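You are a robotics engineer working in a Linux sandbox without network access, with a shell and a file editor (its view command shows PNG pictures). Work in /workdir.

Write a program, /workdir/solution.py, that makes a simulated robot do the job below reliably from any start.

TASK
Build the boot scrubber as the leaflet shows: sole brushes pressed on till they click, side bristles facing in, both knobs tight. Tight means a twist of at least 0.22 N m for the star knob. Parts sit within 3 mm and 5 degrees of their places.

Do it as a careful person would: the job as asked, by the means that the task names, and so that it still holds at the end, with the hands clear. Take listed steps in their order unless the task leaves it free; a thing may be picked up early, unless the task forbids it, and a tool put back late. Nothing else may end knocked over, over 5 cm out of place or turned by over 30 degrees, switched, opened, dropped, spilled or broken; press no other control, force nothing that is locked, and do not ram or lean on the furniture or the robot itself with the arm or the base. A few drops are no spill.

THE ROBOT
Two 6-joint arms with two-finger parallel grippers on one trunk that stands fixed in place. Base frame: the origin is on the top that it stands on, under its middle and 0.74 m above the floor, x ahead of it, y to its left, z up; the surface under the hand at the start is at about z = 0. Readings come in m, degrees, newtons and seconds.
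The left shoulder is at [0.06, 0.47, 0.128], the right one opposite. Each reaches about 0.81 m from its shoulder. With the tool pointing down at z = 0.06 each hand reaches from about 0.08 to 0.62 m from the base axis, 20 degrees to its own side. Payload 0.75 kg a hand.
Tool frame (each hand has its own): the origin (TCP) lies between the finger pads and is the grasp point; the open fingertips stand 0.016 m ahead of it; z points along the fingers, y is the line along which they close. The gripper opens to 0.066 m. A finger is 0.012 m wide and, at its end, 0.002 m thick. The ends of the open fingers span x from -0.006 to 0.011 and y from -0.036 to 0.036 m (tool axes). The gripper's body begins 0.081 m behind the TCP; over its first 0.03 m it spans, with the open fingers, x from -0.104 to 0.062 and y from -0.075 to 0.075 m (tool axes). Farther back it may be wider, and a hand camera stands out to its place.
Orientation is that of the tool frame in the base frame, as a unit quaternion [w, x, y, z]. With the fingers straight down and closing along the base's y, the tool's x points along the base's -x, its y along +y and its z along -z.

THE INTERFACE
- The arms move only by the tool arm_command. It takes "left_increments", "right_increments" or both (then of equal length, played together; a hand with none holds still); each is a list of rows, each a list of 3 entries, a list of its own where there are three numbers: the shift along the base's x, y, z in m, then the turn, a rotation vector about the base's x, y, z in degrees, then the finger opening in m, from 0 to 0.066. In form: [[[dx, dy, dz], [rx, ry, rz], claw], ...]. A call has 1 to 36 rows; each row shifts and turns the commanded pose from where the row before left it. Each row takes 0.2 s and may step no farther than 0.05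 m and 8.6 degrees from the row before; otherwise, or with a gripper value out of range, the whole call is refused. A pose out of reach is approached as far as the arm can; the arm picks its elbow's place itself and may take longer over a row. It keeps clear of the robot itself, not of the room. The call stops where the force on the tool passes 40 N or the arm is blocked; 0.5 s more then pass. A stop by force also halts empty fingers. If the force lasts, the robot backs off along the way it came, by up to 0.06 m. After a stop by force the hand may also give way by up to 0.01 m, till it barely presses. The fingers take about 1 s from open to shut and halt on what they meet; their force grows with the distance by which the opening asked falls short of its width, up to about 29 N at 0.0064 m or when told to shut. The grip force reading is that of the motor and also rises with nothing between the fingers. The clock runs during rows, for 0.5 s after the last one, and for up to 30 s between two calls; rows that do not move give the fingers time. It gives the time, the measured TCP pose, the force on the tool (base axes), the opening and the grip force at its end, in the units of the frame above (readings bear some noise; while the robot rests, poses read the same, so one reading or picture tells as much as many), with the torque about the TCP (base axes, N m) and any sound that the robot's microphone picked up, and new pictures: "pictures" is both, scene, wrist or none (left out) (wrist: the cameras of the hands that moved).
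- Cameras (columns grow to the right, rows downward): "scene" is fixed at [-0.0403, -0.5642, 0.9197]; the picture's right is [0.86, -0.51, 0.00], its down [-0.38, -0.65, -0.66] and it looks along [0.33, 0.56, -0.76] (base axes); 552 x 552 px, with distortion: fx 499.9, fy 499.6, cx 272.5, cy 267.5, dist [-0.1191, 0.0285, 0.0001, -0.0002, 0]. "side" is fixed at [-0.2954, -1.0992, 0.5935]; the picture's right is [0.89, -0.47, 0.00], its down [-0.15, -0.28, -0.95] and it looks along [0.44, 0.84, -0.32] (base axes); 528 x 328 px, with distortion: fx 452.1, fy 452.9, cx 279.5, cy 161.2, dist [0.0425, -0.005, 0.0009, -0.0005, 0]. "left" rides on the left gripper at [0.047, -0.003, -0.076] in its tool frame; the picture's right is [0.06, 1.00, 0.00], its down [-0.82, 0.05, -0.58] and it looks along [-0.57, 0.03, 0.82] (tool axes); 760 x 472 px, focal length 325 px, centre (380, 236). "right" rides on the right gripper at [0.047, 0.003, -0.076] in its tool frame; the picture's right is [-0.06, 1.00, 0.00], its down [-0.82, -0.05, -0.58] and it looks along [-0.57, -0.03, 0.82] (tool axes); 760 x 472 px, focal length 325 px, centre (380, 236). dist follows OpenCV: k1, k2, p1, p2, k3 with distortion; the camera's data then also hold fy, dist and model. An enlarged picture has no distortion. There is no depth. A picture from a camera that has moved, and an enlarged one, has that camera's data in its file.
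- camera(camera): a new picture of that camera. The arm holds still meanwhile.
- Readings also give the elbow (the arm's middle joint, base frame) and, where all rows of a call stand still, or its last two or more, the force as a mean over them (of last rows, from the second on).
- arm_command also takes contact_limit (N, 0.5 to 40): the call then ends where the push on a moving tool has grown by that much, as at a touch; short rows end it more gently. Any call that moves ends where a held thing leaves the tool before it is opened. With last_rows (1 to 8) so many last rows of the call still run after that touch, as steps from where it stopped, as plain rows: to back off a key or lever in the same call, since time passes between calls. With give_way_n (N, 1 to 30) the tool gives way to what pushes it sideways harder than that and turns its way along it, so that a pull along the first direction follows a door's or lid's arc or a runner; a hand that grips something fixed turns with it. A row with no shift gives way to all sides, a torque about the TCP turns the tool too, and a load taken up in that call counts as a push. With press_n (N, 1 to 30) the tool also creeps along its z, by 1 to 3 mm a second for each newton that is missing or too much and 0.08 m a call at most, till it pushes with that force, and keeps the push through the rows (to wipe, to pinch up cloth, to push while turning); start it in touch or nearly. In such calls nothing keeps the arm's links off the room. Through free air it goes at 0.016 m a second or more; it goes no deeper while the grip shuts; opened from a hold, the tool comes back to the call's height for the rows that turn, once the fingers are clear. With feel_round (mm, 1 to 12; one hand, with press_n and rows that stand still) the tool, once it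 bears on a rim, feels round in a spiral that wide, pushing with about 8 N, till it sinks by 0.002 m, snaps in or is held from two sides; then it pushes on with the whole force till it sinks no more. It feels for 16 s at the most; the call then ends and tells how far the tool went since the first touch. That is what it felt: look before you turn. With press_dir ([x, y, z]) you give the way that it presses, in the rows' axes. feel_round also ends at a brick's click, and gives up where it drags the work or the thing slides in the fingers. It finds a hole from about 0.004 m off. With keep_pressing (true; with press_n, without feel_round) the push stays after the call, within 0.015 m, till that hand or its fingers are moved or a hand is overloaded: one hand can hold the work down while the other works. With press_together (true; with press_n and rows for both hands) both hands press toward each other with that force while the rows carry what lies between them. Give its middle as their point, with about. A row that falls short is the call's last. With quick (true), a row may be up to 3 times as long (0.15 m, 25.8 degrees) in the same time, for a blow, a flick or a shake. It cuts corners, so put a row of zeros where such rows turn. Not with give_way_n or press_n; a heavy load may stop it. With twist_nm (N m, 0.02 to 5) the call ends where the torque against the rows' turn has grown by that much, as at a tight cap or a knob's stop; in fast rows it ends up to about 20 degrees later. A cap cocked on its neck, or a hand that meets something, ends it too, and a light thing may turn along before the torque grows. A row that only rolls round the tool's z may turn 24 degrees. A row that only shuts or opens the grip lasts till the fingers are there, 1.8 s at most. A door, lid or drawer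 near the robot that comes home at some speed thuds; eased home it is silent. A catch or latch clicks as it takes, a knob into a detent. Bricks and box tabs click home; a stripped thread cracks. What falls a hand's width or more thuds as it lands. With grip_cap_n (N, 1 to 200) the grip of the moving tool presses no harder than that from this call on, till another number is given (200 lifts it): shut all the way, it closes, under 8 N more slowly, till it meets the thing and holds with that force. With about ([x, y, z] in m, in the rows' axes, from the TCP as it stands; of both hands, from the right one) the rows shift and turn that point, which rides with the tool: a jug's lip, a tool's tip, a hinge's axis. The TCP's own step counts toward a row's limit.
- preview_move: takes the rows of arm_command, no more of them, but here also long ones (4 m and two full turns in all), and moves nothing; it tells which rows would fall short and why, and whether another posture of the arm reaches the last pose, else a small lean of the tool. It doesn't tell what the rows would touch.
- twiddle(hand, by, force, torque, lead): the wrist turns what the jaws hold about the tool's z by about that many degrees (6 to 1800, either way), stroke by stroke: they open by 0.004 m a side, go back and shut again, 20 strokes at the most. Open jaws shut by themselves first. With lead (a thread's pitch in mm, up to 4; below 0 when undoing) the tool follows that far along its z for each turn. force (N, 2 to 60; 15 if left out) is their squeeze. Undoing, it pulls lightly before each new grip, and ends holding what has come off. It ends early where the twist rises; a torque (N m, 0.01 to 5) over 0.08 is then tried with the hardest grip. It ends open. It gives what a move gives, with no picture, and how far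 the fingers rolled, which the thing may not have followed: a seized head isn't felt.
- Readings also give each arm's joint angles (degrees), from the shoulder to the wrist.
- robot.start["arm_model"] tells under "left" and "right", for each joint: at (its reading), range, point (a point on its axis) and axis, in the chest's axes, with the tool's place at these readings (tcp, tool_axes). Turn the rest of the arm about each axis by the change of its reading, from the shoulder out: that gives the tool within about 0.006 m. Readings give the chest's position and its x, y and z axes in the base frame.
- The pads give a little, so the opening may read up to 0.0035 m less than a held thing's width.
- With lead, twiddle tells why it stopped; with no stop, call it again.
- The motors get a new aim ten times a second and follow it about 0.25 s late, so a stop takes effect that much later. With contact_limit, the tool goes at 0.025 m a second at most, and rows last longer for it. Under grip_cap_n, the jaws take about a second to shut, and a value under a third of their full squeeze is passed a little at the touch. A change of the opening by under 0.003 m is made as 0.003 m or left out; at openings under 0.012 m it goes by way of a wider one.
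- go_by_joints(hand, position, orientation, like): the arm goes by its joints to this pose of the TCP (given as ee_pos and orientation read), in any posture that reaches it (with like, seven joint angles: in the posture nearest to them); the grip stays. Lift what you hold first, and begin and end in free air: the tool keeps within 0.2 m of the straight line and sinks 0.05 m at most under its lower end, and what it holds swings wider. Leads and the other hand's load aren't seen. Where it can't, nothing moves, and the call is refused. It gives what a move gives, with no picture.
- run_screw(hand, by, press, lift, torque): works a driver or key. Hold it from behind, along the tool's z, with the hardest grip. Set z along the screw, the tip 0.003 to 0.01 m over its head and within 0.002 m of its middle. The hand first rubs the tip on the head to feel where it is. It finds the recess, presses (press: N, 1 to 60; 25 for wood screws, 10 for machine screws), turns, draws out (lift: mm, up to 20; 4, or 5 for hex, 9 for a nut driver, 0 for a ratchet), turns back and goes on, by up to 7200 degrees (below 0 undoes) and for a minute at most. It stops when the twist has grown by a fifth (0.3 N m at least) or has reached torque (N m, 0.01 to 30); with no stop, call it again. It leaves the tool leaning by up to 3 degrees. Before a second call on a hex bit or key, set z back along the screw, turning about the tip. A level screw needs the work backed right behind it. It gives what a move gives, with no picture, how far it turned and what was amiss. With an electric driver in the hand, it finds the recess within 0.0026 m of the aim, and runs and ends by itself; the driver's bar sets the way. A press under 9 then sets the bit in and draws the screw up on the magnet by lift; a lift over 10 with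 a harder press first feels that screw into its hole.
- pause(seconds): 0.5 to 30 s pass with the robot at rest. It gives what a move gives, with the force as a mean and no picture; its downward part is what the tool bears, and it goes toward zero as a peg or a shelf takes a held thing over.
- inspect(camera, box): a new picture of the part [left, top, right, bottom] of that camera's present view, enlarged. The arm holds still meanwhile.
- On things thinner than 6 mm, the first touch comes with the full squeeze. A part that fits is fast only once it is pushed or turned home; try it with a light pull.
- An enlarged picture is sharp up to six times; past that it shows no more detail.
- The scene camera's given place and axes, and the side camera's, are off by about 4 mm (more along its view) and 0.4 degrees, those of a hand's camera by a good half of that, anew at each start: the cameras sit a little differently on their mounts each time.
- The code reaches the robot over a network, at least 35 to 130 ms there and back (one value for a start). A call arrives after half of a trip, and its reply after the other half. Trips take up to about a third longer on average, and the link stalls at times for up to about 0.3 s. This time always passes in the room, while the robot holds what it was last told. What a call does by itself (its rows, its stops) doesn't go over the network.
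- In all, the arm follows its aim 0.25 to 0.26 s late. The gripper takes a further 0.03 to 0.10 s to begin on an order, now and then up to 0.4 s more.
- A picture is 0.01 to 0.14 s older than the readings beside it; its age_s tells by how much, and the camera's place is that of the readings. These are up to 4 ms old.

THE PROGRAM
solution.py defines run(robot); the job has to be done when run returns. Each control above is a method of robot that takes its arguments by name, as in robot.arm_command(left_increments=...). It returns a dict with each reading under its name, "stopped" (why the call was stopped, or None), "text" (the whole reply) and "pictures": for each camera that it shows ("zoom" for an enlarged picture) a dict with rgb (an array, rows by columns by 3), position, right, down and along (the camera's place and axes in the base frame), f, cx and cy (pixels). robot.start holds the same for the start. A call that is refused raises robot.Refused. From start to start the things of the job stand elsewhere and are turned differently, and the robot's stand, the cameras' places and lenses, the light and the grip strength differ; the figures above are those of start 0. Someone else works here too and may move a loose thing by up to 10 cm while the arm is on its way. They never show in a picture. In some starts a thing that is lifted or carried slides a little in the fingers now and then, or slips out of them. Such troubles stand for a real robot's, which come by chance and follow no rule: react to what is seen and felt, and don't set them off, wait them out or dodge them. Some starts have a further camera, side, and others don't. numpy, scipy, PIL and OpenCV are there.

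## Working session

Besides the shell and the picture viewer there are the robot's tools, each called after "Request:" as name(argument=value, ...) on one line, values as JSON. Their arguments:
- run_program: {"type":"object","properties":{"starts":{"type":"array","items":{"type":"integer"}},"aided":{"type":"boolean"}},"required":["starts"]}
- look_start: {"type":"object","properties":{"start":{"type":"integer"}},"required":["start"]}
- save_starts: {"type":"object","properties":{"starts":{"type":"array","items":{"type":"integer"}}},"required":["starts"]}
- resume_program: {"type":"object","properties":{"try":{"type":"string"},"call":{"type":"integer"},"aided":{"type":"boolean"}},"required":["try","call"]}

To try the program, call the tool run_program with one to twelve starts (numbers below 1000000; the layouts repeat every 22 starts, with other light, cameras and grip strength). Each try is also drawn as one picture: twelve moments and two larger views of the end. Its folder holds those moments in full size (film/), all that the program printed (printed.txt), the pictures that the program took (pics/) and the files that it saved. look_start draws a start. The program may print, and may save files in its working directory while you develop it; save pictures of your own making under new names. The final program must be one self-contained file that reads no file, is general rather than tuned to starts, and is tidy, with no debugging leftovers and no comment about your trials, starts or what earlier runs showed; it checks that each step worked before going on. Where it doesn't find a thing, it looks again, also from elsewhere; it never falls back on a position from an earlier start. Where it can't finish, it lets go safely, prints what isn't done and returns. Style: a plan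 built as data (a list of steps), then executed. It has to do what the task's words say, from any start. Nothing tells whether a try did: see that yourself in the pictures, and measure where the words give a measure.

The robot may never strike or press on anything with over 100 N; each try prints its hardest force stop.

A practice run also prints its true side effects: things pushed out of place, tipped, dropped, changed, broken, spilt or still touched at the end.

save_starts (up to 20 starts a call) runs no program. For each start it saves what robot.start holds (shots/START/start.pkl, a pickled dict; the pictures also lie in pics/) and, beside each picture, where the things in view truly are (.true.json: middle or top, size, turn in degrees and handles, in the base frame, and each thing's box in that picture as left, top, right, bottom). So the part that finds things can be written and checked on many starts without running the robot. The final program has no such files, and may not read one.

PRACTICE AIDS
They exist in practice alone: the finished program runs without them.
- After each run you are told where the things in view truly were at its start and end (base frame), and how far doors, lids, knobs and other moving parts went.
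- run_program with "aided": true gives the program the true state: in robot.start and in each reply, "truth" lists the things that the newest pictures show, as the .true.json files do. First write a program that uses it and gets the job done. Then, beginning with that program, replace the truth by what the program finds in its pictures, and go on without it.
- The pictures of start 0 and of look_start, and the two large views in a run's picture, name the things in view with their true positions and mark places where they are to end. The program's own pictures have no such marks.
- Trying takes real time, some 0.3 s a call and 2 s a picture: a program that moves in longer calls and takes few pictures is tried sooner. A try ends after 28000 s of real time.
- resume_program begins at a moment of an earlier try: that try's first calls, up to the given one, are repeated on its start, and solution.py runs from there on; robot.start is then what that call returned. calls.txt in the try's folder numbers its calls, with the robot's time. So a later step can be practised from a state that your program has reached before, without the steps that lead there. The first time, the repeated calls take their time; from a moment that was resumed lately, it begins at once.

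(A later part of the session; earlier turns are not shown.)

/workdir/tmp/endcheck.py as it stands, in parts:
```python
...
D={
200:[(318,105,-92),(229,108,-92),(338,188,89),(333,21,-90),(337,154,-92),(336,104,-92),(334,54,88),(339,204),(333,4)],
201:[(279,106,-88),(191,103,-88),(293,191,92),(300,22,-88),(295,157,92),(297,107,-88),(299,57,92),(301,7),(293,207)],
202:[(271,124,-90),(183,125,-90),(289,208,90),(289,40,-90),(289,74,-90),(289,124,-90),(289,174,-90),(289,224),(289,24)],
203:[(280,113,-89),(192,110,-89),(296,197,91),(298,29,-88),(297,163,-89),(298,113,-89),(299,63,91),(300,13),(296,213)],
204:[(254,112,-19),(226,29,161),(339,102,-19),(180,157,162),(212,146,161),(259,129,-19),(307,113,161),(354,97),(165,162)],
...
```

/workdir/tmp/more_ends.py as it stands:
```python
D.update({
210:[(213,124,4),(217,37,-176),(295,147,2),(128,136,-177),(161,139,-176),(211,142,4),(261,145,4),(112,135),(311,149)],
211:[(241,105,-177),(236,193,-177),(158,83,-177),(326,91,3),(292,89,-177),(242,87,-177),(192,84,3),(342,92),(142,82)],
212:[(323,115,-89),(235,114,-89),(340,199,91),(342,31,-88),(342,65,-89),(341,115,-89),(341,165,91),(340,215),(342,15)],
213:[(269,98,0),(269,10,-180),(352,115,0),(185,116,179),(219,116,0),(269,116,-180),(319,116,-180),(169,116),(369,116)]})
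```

Request:
run_program(starts=[214,215,216,217])

```text
start 214: the program ran to its end; ended at 1693 s after 650 calls; force stops 0; side effects: none; picture: runs/058_start214/film.png
truly, at the start (base frame, m): scrubber frame middle [0.273, 0.129, 0.061], turned -178.0 degrees; mud bar middle [0.472, 0.053, 0.038], turned -71.0 degrees; blue side brush middle [0.332, -0.069, 0.033], turned -91.0 degrees; blue side brush middle [0.141, -0.093, 0.032], turned 77.0 degrees; black sole brush middle [0.52, 0.489, 0.017], turned -87.0 degrees; yellow sole brush middle [0.287, 0.358, 0.025], turned -34.0 degrees; black sole brush middle [0.441, 0.375, 0.025], turned -90.0 degrees; star knob middle [0.427, 0.309, 0.023], turned -113.0 degrees; star knob middle [0.493, 0.311, 0.015], turned 169.0 degrees; sole brush board middle [0.331, 0.35, 0.004], turned -91.0 degrees; yellow glove cap middle [0.4, -0.385, 0.036], turned -90.0 degrees; blower unit middle [0.316, -0.6, 0.043], turned -90.0 degrees; blue filter cover middle [0.26, -0.348, 0.022], turned -90.0 degrees; orange boot nozzle middle [0.383, -0.311, 0.048], turned -90.0 degrees; short tube middle [0.475, -0.385, 0.052], turned -90.0 degrees; long tube middle [0.475, -0.311, 0.082], turned -90.0 degrees
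truly, at the end (base frame, m): scrubber frame middle [0.272, 0.129, 0.061], turned -178.0 degrees; mud bar middle [0.268, 0.217, 0.038], turned -178.0 degrees; blue side brush middle [0.357, 0.113, 0.085], turned 3.0 degrees; blue side brush middle [0.189, 0.108, 0.085], turned -177.0 degrees; black sole brush middle [0.223, 0.11, 0.031], turned 2.0 degrees; yellow sole brush middle [0.273, 0.112, 0.031], turned 2.0 degrees; black sole brush middle [0.323, 0.113, 0.031], turned 2.0 degrees; star knob middle [0.373, 0.115, 0.124], turned -130.0 degrees; star knob middle [0.173, 0.108, 0.124], turned 108.0 degrees; sole brush board middle [0.331, 0.35, 0.004], turned -91.0 degrees; air filter middle [0.26, -0.892, 0.019], turned 0.0 degrees; handle board middle [0.26, -1.08, 0.074], turned 0.0 degrees; long green panel middle [0.26, -1.12, 0.029], turned 0.0 degrees; orange boot nozzle middle [0.383, -0.889, 0.048], turned -90.0 degrees; filter board middle [0.36, -0.852, 0.012], turned -90.0 degrees; long green panel middle [0.26, -1.16, 0.029], turned 0.0 degrees
Done: yellow sole brush on the middle pins
Done: first black sole brush on outer pins
Setback: the black sole brush has moved
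Done: second black sole brush on outer pins
Done: mud bar in its slots
Done: first side brush on its stud
Done: second side brush on its stud
Done: first star knob tight
Done: second star knob tight

start 215: the program ran to its end; ended at 2008 s after 792 calls; force stops 0; side effects: none; picture: runs/058_start215/film.png
truly, at the start (base frame, m): scrubber frame middle [0.271, 0.109, 0.061], turned 90.0 degrees; mud bar middle [0.448, 0.128, 0.038], turned -90.0 degrees; blue side brush middle [0.459, -0.119, 0.025], turned 159.0 degrees; blue side brush middle [0.257, -0.203, 0.033], turned -77.0 degrees; black sole brush middle [0.326, 0.334, 0.025], turned 113.0 degrees; yellow sole brush middle [0.308, 0.511, 0.017], turned 101.0 degrees; black sole brush middle [0.295, 0.41, 0.031], turned -85.0 degrees; star knob middle [0.501, 0.429, 0.015], turned 92.0 degrees; star knob middle [0.493, 0.287, 0.015], turned 88.0 degrees; yellow glove cap middle [0.4, -0.385, 0.036], turned -90.0 degrees; blower unit middle [0.316, -0.6, 0.043], turned -90.0 degrees; blue filter cover middle [0.26, -0.348, 0.022], turned -90.0 degrees; orange boot nozzle middle [0.383, -0.311, 0.048], turned -90.0 degrees; short tube middle [0.475, -0.385, 0.052], turned -90.0 degrees; long tube middle [0.475, -0.311, 0.082], turned -90.0 degrees; sole brush board middle [0.341, 0.349, 0.004], turned -85.0 degrees
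truly, at the end (base frame, m): scrubber frame middle [0.27, 0.109, 0.061], turned 90.0 degrees; mud bar middle [0.358, 0.109, 0.038], turned -90.0 degrees; blue side brush middle [0.252, 0.025, 0.085], turned -90.0 degrees; blue side brush middle [0.251, 0.192, 0.085], turned 89.0 degrees; black sole brush middle [0.253, 0.059, 0.031], turned 90.0 degrees; yellow sole brush middle [0.252, 0.109, 0.031], turned 90.0 degrees; black sole brush middle [0.252, 0.159, 0.031], turned -90.0 degrees; star knob middle [0.253, 0.009, 0.124], turned 127.0 degrees; star knob middle [0.252, 0.209, 0.124], turned -25.0 degrees; sole brush board middle [0.341, 0.349, 0.004], turned -85.0 degrees; air filter middle [0.26, -0.892, 0.019], turned 0.0 degrees; handle board middle [0.26, -1.08, 0.074], turned 0.0 degrees; long green panel middle [0.26, -1.12, 0.029], turned 0.0 degrees; bar holder middle [0.446, 0.128, 0.011], turned -90.0 degrees; orange boot nozzle middle [0.383, -0.889, 0.048], turned -90.0 degrees; filter board middle [0.36, -0.852, 0.012], turned -90.0 degrees
Setback: the left arm was stopped: stopped in row 6 (left hand): the held thing left the tool; the commanded pose is now the measured one
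Done: yellow sole brush on the middle pins
Done: first black sole brush on outer pins
Setback: the left arm was stopped: stopped in row 5 (left hand): the held thing left the tool; the commanded pose is now the measured one
Done: second black sole brush on outer pins
Done: mud bar in its slots
Setback: the right arm was stopped: stopped in row 5 (right hand): the held thing left the tool; the commanded pose is now the measured one
Done: first side brush on its stud
Setback: the right arm was stopped: stopped in row 6 (right hand): the held thing left the tool; the commanded pose is now the measured one
Done: second side brush on its stud
Done: first star knob tight
Done: second star knob tight

start 216: the program ran to its end; ended at 1553 s after 653 calls; force stops 0; side effects: none; picture: runs/058_start216/film.png
truly, at the start (base frame, m): scrubber frame middle [0.231, 0.118, 0.061], turned -3.0 degrees; mud bar middle [0.424, 0.012, 0.038], turned -105.0 degrees; blue side brush middle [0.184, -0.065, 0.033], turned 90.0 degrees; blue side brush middle [0.467, -0.216, 0.025], turned 90.0 degrees; black sole brush middle [0.179, 0.328, 0.025], turned -91.0 degrees; yellow sole brush middle [0.26, 0.276, 0.031], turned -88.0 degrees; black sole brush middle [0.39, 0.336, 0.025], turned -171.0 degrees; star knob middle [0.201, 0.492, 0.015], turned -60.0 degrees; star knob middle [0.437, 0.491, 0.015], turned -124.0 degrees; yellow glove cap middle [0.4, -0.385, 0.036], turned -90.0 degrees; sole brush board middle [0.298, 0.341, 0.004], turned -88.0 degrees; blower unit middle [0.316, -0.6, 0.043], turned -90.0 degrees; blue filter cover middle [0.26, -0.348, 0.022], turned -90.0 degrees; orange boot nozzle middle [0.383, -0.311, 0.048], turned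 -90.0 degrees; short tube middle [0.475, -0.385, 0.052], turned -90.0 degrees; long tube middle [0.475, -0.311, 0.082], turned -90.0 degrees
truly, at the end (base frame, m): scrubber frame middle [0.23, 0.119, 0.061], turned -3.0 degrees; mud bar middle [0.224, 0.031, 0.038], turned 177.0 degrees; blue side brush middle [0.148, 0.142, 0.085], turned 176.0 degrees; blue side brush middle [0.315, 0.131, 0.085], turned -2.0 degrees; black sole brush middle [0.181, 0.14, 0.031], turned -4.0 degrees; yellow sole brush middle [0.231, 0.137, 0.031], turned -3.0 degrees; black sole brush middle [0.281, 0.134, 0.031], turned -3.0 degrees; star knob middle [0.131, 0.143, 0.124], turned -137.0 degrees; star knob middle [0.331, 0.131, 0.124], turned 162.0 degrees; sole brush board middle [0.298, 0.341, 0.004], turned -88.0 degrees; air filter middle [0.26, -0.892, 0.019], turned 0.0 degrees; handle board middle [0.26, -1.08, 0.074], turned 0.0 degrees; long green panel middle [0.26, -1.12, 0.029], turned 0.0 degrees; orange boot nozzle middle [0.383, -0.889, 0.048], turned -90.0 degrees; filter board middle [0.36, -0.852, 0.012], turned -90.0 degrees; long green panel middle [0.26, -1.16, 0.029], turned 0.0 degrees
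Done: yellow sole brush on the middle pins
Done: first black sole brush on outer pins
Done: second black sole brush on outer pins
Done: mud bar in its slots
Done: first side brush on its stud
Done: second side brush on its stud
Done: first star knob tight
Done: second star knob tight

start 217: the program ran to its end; ended at 1658 s after 659 calls; force stops 0; side effects: none; picture: runs/058_start217/film.png
truly, at the start (base frame, m): scrubber frame middle [0.26, 0.136, 0.061], turned -178.0 degrees; mud bar middle [0.448, 0.097, 0.038], turned -75.0 degrees; blue side brush middle [0.408, -0.143, 0.025], turned -19.0 degrees; blue side brush middle [0.204, -0.173, 0.033], turned -59.0 degrees; black sole brush middle [0.29, 0.355, 0.031], turned -90.0 degrees; yellow sole brush middle [0.518, 0.495, 0.017], turned 96.0 degrees; black sole brush middle [0.269, 0.446, 0.023], turned 91.0 degrees; star knob middle [0.468, 0.255, 0.015], turned 77.0 degrees; star knob middle [0.538, 0.343, 0.015], turned -55.0 degrees; sole brush board middle [0.33, 0.355, 0.004], turned -90.0 degrees; yellow glove cap middle [0.4, -0.385, 0.036], turned -90.0 degrees; blower unit middle [0.316, -0.6, 0.043], turned -90.0 degrees; blue filter cover middle [0.26, -0.348, 0.022], turned -90.0 degrees; orange boot nozzle middle [0.383, -0.311, 0.048], turned -90.0 degrees; short tube middle [0.475, -0.385, 0.052], turned -90.0 degrees; long tube middle [0.475, -0.311, 0.082], turned -90.0 degrees
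truly, at the end (base frame, m): scrubber frame middle [0.26, 0.136, 0.061], turned -178.0 degrees; mud bar middle [0.257, 0.223, 0.038], turned 2.0 degrees; blue side brush middle [0.344, 0.12, 0.085], turned 0.0 degrees; blue side brush middle [0.177, 0.114, 0.085], turned -180.0 degrees; black sole brush middle [0.31, 0.119, 0.031], turned -178.0 degrees; yellow sole brush middle [0.26, 0.118, 0.031], turned -178.0 degrees; black sole brush middle [0.21, 0.116, 0.031], turned -178.0 degrees; star knob middle [0.36, 0.121, 0.124], turned 36.0 degrees; star knob middle [0.16, 0.115, 0.124], turned -131.0 degrees; sole brush board middle [0.33, 0.355, 0.004], turned -90.0 degrees; air filter middle [0.26, -0.892, 0.019], turned 0.0 degrees; handle board middle [0.26, -1.08, 0.074], turned 0.0 degrees; long green panel middle [0.26, -1.12, 0.029], turned 0.0 degrees; orange boot nozzle middle [0.383, -0.889, 0.048], turned -90.0 degrees; filter board middle [0.36, -0.852, 0.012], turned -90.0 degrees; yellow glove cap middle [0.4, -0.815, 0.036], turned -90.0 degrees
Done: yellow sole brush on the middle pins
Done: first black sole brush on outer pins
Setback: the black sole brush has moved
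Done: second black sole brush on outer pins
Done: mud bar in its slots
Done: first side brush on its stud
Done: second side brush on its stud
Done: first star knob tight
Done: second star knob tight
```

```bash
cd /workdir; cmp solution.py tmp/solution_055.py && echo same; cat >> tmp/more_ends.py <<'E'
D.update({
214:[(272,129,-178),(268,217,-178),(357,113,3),(189,108,-177),(223,110,2),(273,112,2),(323,113,2),(373,115),(173,108)],
215:[(270,109,90),(358,109,-90),(252,25,-90),(251,192,89),(253,59,90),(252,109,90),(252,159,-90),(253,9),(252,209)],
216:[(230,119,-3),(224,31,177),(148,142,176),(315,131,-2),(181,140,-4),(231,137,-3),(281,134,-3),(131,143),(331,131)],
217:[(260,136,-178),(257,223,2),(344,120,0),(177,114,-180),(310,119,-178),(260,118,-178),(210,116,-178),(360,121),(160,115)]})
E
python tmp/endcheck.py | tail -4
```

```text
same
214 worst mm 1.1 worst deg 1
215 worst mm 1.8 worst deg 1
216 worst mm 1.6 worst deg 1
217 worst mm 1.4 worst deg 2
```

Request:
run_program(starts=[218,219,220,221])

```text
start 218: the program ran to its end; ended at 1647 s after 663 calls; force stops 0; side effects: none; picture: runs/059_start218/film.png
truly, at the start (base frame, m): scrubber frame middle [0.292, 0.118, 0.061], turned -90.0 degrees; mud bar middle [0.453, 0.068, 0.038], turned -100.0 degrees; blue side brush middle [0.295, -0.146, 0.033], turned 154.0 degrees; blue side brush middle [0.126, -0.196, 0.032], turned -74.0 degrees; black sole brush middle [0.263, 0.355, 0.031], turned -86.0 degrees; yellow sole brush middle [0.268, 0.291, 0.031], turned -86.0 degrees; black sole brush middle [0.278, 0.485, 0.021], turned 94.0 degrees; star knob middle [0.471, 0.465, 0.015], turned -83.0 degrees; star knob middle [0.465, 0.213, 0.015], turned -1.0 degrees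; sole brush board middle [0.303, 0.358, 0.004], turned -86.0 degrees; yellow glove cap middle [0.4, -0.385, 0.036], turned -90.0 degrees; blower unit middle [0.316, -0.6, 0.043], turned -90.0 degrees; blue filter cover middle [0.26, -0.348, 0.022], turned -90.0 degrees; orange boot nozzle middle [0.383, -0.311, 0.048], turned -90.0 degrees; short tube middle [0.475, -0.385, 0.052], turned -90.0 degrees; long tube middle [0.475, -0.311, 0.082], turned -90.0 degrees
truly, at the end (base frame, m): scrubber frame middle [0.292, 0.117, 0.061], turned -90.0 degrees; mud bar middle [0.204, 0.119, 0.038], turned -90.0 degrees; blue side brush middle [0.31, 0.201, 0.085], turned 89.0 degrees; blue side brush middle [0.309, 0.034, 0.085], turned -89.0 degrees; black sole brush middle [0.31, 0.167, 0.031], turned -90.0 degrees; yellow sole brush middle [0.31, 0.117, 0.031], turned -91.0 degrees; black sole brush middle [0.31, 0.067, 0.031], turned -90.0 degrees; star knob middle [0.309, 0.017, 0.124], turned -117.0 degrees; star knob middle [0.31, 0.217, 0.124], turned -90.0 degrees; sole brush board middle [0.303, 0.358, 0.004], turned -86.0 degrees; air filter middle [0.26, -0.892, 0.019], turned 0.0 degrees; handle board middle [0.26, -1.08, 0.074], turned 0.0 degrees; long green panel middle [0.26, -1.12, 0.029], turned 0.0 degrees; orange boot nozzle middle [0.383, -0.889, 0.048], turned -90.0 degrees; filter board middle [0.36, -0.852, 0.012], turned -90.0 degrees; long green panel middle [0.26, -1.16, 0.029], turned 0.0 degrees
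Done: yellow sole brush on the middle pins
Setback: the left arm was stopped: stopped in row 5 (left hand): the held thing left the tool; the commanded pose is now the measured one
Setback: the left arm was stopped: stopped in row 7 (left hand): the held thing left the tool; the commanded pose is now the measured one
Done: first black sole brush on outer pins
Done: second black sole brush on outer pins
Done: mud bar in its slots
Done: first side brush on its stud
Done: second side brush on its stud
Done: first star knob tight
Done: second star knob tight

start 219: the program ran to its end; ended at 1523 s after 591 calls; force stops 0; side effects: none; picture: runs/059_start219/film.png
truly, at the start (base frame, m): scrubber frame middle [0.246, 0.139, 0.061], turned -175.0 degrees; mud bar middle [0.444, 0.106, 0.038], turned -92.0 degrees; blue side brush middle [0.28, -0.076, 0.033], turned -76.0 degrees; blue side brush middle [0.302, -0.162, 0.033], turned -76.0 degrees; black sole brush middle [0.29, 0.355, 0.031], turned -90.0 degrees; yellow sole brush middle [0.442, 0.487, 0.022], turned 108.0 degrees; black sole brush middle [0.302, 0.517, 0.017], turned 106.0 degrees; star knob middle [0.523, 0.44, 0.015], turned 54.0 degrees; star knob middle [0.488, 0.289, 0.015], turned -147.0 degrees; sole brush board middle [0.33, 0.355, 0.004], turned -90.0 degrees; yellow glove cap middle [0.4, -0.385, 0.036], turned -90.0 degrees; blower unit middle [0.316, -0.6, 0.043], turned -90.0 degrees; blue filter cover middle [0.26, -0.348, 0.022], turned -90.0 degrees; orange boot nozzle middle [0.383, -0.311, 0.048], turned -90.0 degrees; short tube middle [0.475, -0.385, 0.052], turned -90.0 degrees; long tube middle [0.475, -0.311, 0.082], turned -90.0 degrees
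truly, at the end (base frame, m): scrubber frame middle [0.245, 0.139, 0.061], turned -175.0 degrees; mud bar middle [0.239, 0.227, 0.038], turned -175.0 degrees; blue side brush middle [0.33, 0.128, 0.085], turned 5.0 degrees; blue side brush middle [0.163, 0.114, 0.085], turned -175.0 degrees; black sole brush middle [0.297, 0.125, 0.031], turned -175.0 degrees; yellow sole brush middle [0.247, 0.121, 0.031], turned 5.0 degrees; black sole brush middle [0.197, 0.117, 0.031], turned -175.0 degrees; star knob middle [0.347, 0.129, 0.124], turned -7.0 degrees; star knob middle [0.147, 0.113, 0.124], turned 115.0 degrees; sole brush board middle [0.33, 0.355, 0.004], turned -90.0 degrees; air filter middle [0.26, -0.892, 0.019], turned 0.0 degrees; handle board middle [0.26, -1.08, 0.074], turned 0.0 degrees; long green panel middle [0.26, -1.12, 0.029], turned 0.0 degrees; orange boot nozzle middle [0.383, -0.889, 0.048], turned -90.0 degrees; filter board middle [0.36, -0.852, 0.012], turned -90.0 degrees; long green panel middle [0.26, -1.16, 0.029], turned 0.0 degrees
Done: yellow sole brush on the middle pins
Done: first black sole brush on outer pins
Done: second black sole brush on outer pins
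Done: mud bar in its slots
Done: first side brush on its stud
Done: second side brush on its stud
Done: first star knob tight
Done: second star knob tight

start 220: the program ran to its end; ended at 1594 s after 626 calls; force stops 0; side effects: none; picture: runs/059_start220/film.png
truly, at the start (base frame, m): scrubber frame middle [0.295, 0.108, 0.061], turned -92.0 degrees; mud bar middle [0.443, 0.147, 0.038], turned -89.0 degrees; blue side brush middle [0.326, -0.104, 0.032], turned -91.0 degrees; blue side brush middle [0.194, -0.197, 0.033], turned 106.0 degrees; black sole brush middle [0.284, 0.353, 0.031], turned -94.0 degrees; yellow sole brush middle [0.364, 0.505, 0.017], turned 84.0 degrees; black sole brush middle [0.288, 0.417, 0.031], turned -94.0 degrees; star knob middle [0.276, 0.293, 0.023], turned -114.0 degrees; star knob middle [0.548, 0.401, 0.015], turned 140.0 degrees; sole brush board middle [0.324, 0.35, 0.004], turned -94.0 degrees; yellow glove cap middle [0.4, -0.385, 0.036], turned -90.0 degrees; blower unit middle [0.316, -0.6, 0.043], turned -90.0 degrees; blue filter cover middle [0.26, -0.348, 0.022], turned -90.0 degrees; orange boot nozzle middle [0.383, -0.311, 0.048], turned -90.0 degrees; short tube middle [0.475, -0.385, 0.052], turned -90.0 degrees; long tube middle [0.475, -0.311, 0.082], turned -90.0 degrees
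truly, at the end (base frame, m): scrubber frame middle [0.294, 0.109, 0.061], turned -92.0 degrees; mud bar middle [0.206, 0.11, 0.038], turned -92.0 degrees; blue side brush middle [0.308, 0.025, 0.085], turned -90.0 degrees; blue side brush middle [0.314, 0.192, 0.085], turned 88.0 degrees; black sole brush middle [0.313, 0.158, 0.031], turned -92.0 degrees; yellow sole brush middle [0.312, 0.108, 0.031], turned -92.0 degrees; black sole brush middle [0.31, 0.058, 0.031], turned -92.0 degrees; star knob middle [0.309, 0.008, 0.124], turned 7.0 degrees; star knob middle [0.315, 0.208, 0.124], turned 77.0 degrees; sole brush board middle [0.324, 0.35, 0.004], turned -94.0 degrees; air filter middle [0.26, -0.892, 0.019], turned 0.0 degrees; handle board middle [0.26, -1.08, 0.074], turned 0.0 degrees; long green panel middle [0.26, -1.12, 0.029], turned 0.0 degrees; bar holder middle [0.442, 0.147, 0.011], turned -89.0 degrees; orange boot nozzle middle [0.383, -0.889, 0.048], turned -90.0 degrees; filter board middle [0.36, -0.852, 0.012], turned -90.0 degrees
Setback: the yellow sole brush has moved
Done: yellow sole brush on the middle pins
Done: first black sole brush on outer pins
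Done: second black sole brush on outer pins
Done: mud bar in its slots
Done: first side brush on its stud
Done: second side brush on its stud
Done: first star knob tight
Done: second star knob tight

start 221: the program ran to its end; ended at 1530 s after 602 calls; force stops 0; side effects: none; picture: runs/059_start221/film.png
truly, at the start (base frame, m): scrubber frame middle [0.31, 0.108, 0.061], turned -86.0 degrees; mud bar middle [0.477, 0.151, 0.038], turned -85.0 degrees; blue side brush middle [0.307, -0.105, 0.033], turned -88.0 degrees; blue side brush middle [0.213, -0.187, 0.032], turned 91.0 degrees; black sole brush middle [0.234, 0.342, 0.025], turned -85.0 degrees; yellow sole brush middle [0.288, 0.285, 0.031], turned -90.0 degrees; black sole brush middle [0.29, 0.43, 0.025], turned -103.0 degrees; star knob middle [0.613, 0.391, 0.015], turned -70.0 degrees; star knob middle [0.265, 0.513, 0.015], turned 86.0 degrees; sole brush board middle [0.328, 0.349, 0.004], turned -90.0 degrees; yellow glove cap middle [0.4, -0.385, 0.036], turned -90.0 degrees; blower unit middle [0.316, -0.6, 0.043], turned -90.0 degrees; blue filter cover middle [0.26, -0.348, 0.022], turned -90.0 degrees; short tube middle [0.475, -0.385, 0.052], turned -90.0 degrees; orange boot nozzle middle [0.383, -0.311, 0.048], turned -90.0 degrees; long tube middle [0.475, -0.311, 0.082], turned -90.0 degrees
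truly, at the end (base frame, m): scrubber frame middle [0.31, 0.108, 0.061], turned -86.0 degrees; mud bar middle [0.223, 0.1, 0.038], turned -86.0 degrees; blue side brush middle [0.322, 0.193, 0.085], turned 94.0 degrees; blue side brush middle [0.334, 0.026, 0.085], turned -84.0 degrees; black sole brush middle [0.332, 0.059, 0.031], turned -86.0 degrees; yellow sole brush middle [0.328, 0.109, 0.031], turned -86.0 degrees; black sole brush middle [0.324, 0.159, 0.031], turned -86.0 degrees; star knob middle [0.335, 0.009, 0.124], turned -36.0 degrees; star knob middle [0.321, 0.209, 0.124], turned 17.0 degrees; sole brush board middle [0.328, 0.349, 0.004], turned -90.0 degrees; air filter middle [0.26, -0.892, 0.019], turned 0.0 degrees; handle board middle [0.26, -1.08, 0.074], turned 0.0 degrees; long green panel middle [0.26, -1.12, 0.029], turned 0.0 degrees; orange boot nozzle middle [0.383, -0.889, 0.048], turned -90.0 degrees; filter board middle [0.36, -0.852, 0.012], turned -90.0 degrees; bar holder middle [0.475, 0.151, 0.011], turned -85.0 degrees
Done: yellow sole brush on the middle pins
Done: first black sole brush on outer pins
Done: second black sole brush on outer pins
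Done: mud bar in its slots
Done: first side brush on its stud
Done: second side brush on its stud
Done: first star knob tight
Done: second star knob tight
```

```bash
cd /workdir; cmp solution.py runs/059_start221/solution.py && echo same; cat >> tmp/more_ends.py <<'E'
D.update({
218:[(292,117,-90),(204,119,-90),(310,201,89),(309,34,-89),(310,167,-90),(310,117,-91),(310,67,-90),(309,17),(310,217)],
219:[(245,139,-175),(239,227,-175),(330,128,5),(163,114,-175),(297,125,-175),(247,121,5),(197,117,-175),(347,129),(147,113)],
220:[(294,109,-92),(206,110,-92),(308,25,-90),(314,192,88),(313,158,-92),(312,108,-92),(310,58,-92),(309,8),(315,208)],
221:[(310,108,-86),(223,100,-86),(322,193,94),(334,26,-84),(332,59,-86),(328,109,-86),(324,159,-86),(335,9),(321,209)]})
E
python tmp/endcheck.py | tail -4
cat runs/05[5-9]_*/printed.txt | sed 's/stopped in row [0-9]* ([a-z]* hand): //; s/; the commanded.*//; s/the \(left\|right\) arm was stopped: //' | grep -v "^Done" | sort | uniq -c | sort -rn
echo tries with drops: $(grep -l "held thing left" runs/05[5-9]_*/printed.txt | wc -l) with bad grips: $(grep -l "isn't held" runs/05[5-9]_*/printed.txt | wc -l) with any setback: $(grep -l "Setback" runs/05[5-9]_*/printed.txt | wc -l)
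grep -n -i -E "open\(|pickle|truth|aided|trial|earlier|debug|start [0-9]" solution.py | head
python - <<'E'
import cv2,glob,numpy as np
ims=[]
for d in sorted(glob.glob('/workdir/runs/05[789]_*')):
    p=sorted(glob.glob(d+'/pics/*zoom*.png'))[-1]; i=cv2.resize(cv2.imread(p),(280,280)); cv2.putText(i,d[-3:],(5,22),0,.7,(0,0,255),2); ims.append(i)
cv2.imwrite('/workdir/tmp/v.png',np.vstack([np.hstack(ims[:6]),np.hstack(ims[6:])]))
E
```

```text
same
218 worst mm 2.0 worst deg 1
219 worst mm 1.7 worst deg 0
220 worst mm 2.1 worst deg 2
221 worst mm 2.0 worst deg 2
     13 Setback: the held thing left the tool
      9 Setback: the part isn't held as it should be
      4 Setback: the black sole brush has moved
      3 Setback: the yellow sole brush has moved
      1 Setback: there is no clear way
      1 Setback: the force on the tool changed by as much as was asked
      1 Setback: the black sole brush wasn't found
tries with drops: 6 with bad grips: 6 with any setback: 15
503:    def search(self, area, chance, trials=2000, climbers=24, steps=30):
504:        """The likeliest poses within an area, by random trials of which the best then climb by ever smaller random steps."""
508:        middles = spots[np.argsort(-signs)[:trials]]
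510:        angles = chance.uniform(-1, 1, (trials, 3)) * (180, 20, 180)
```

View /workdir/tmp/v.png

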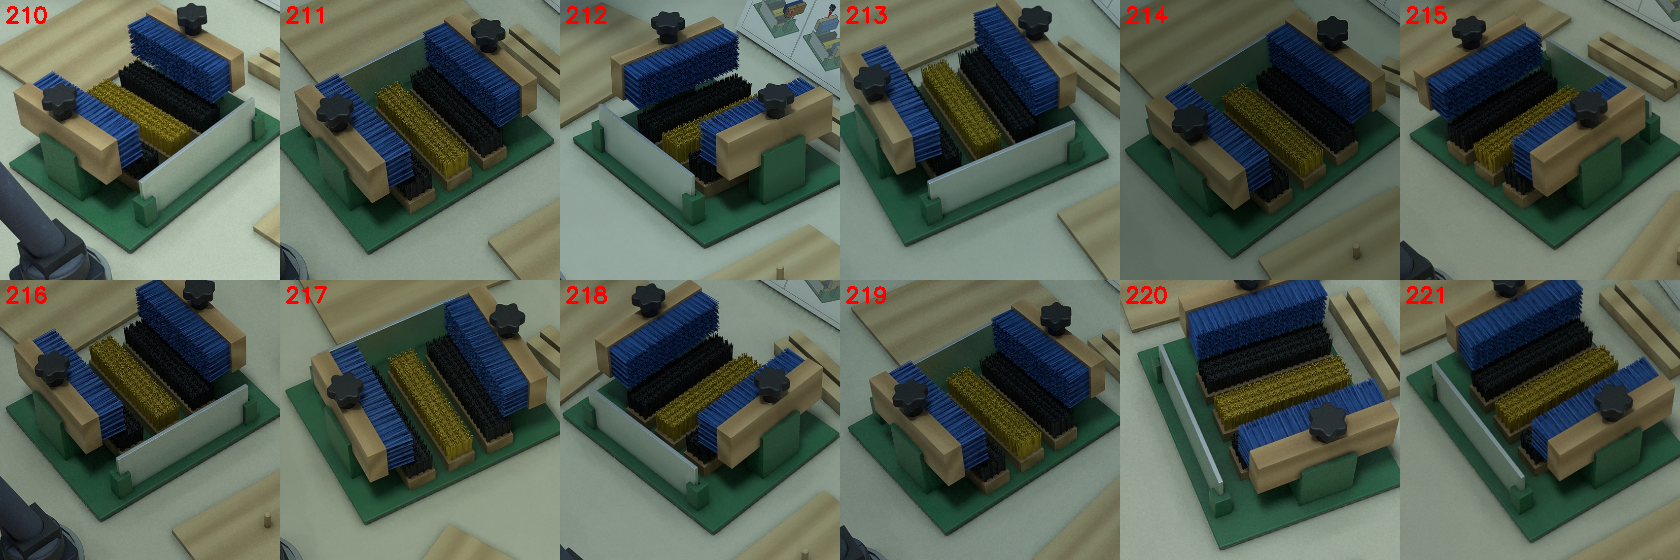

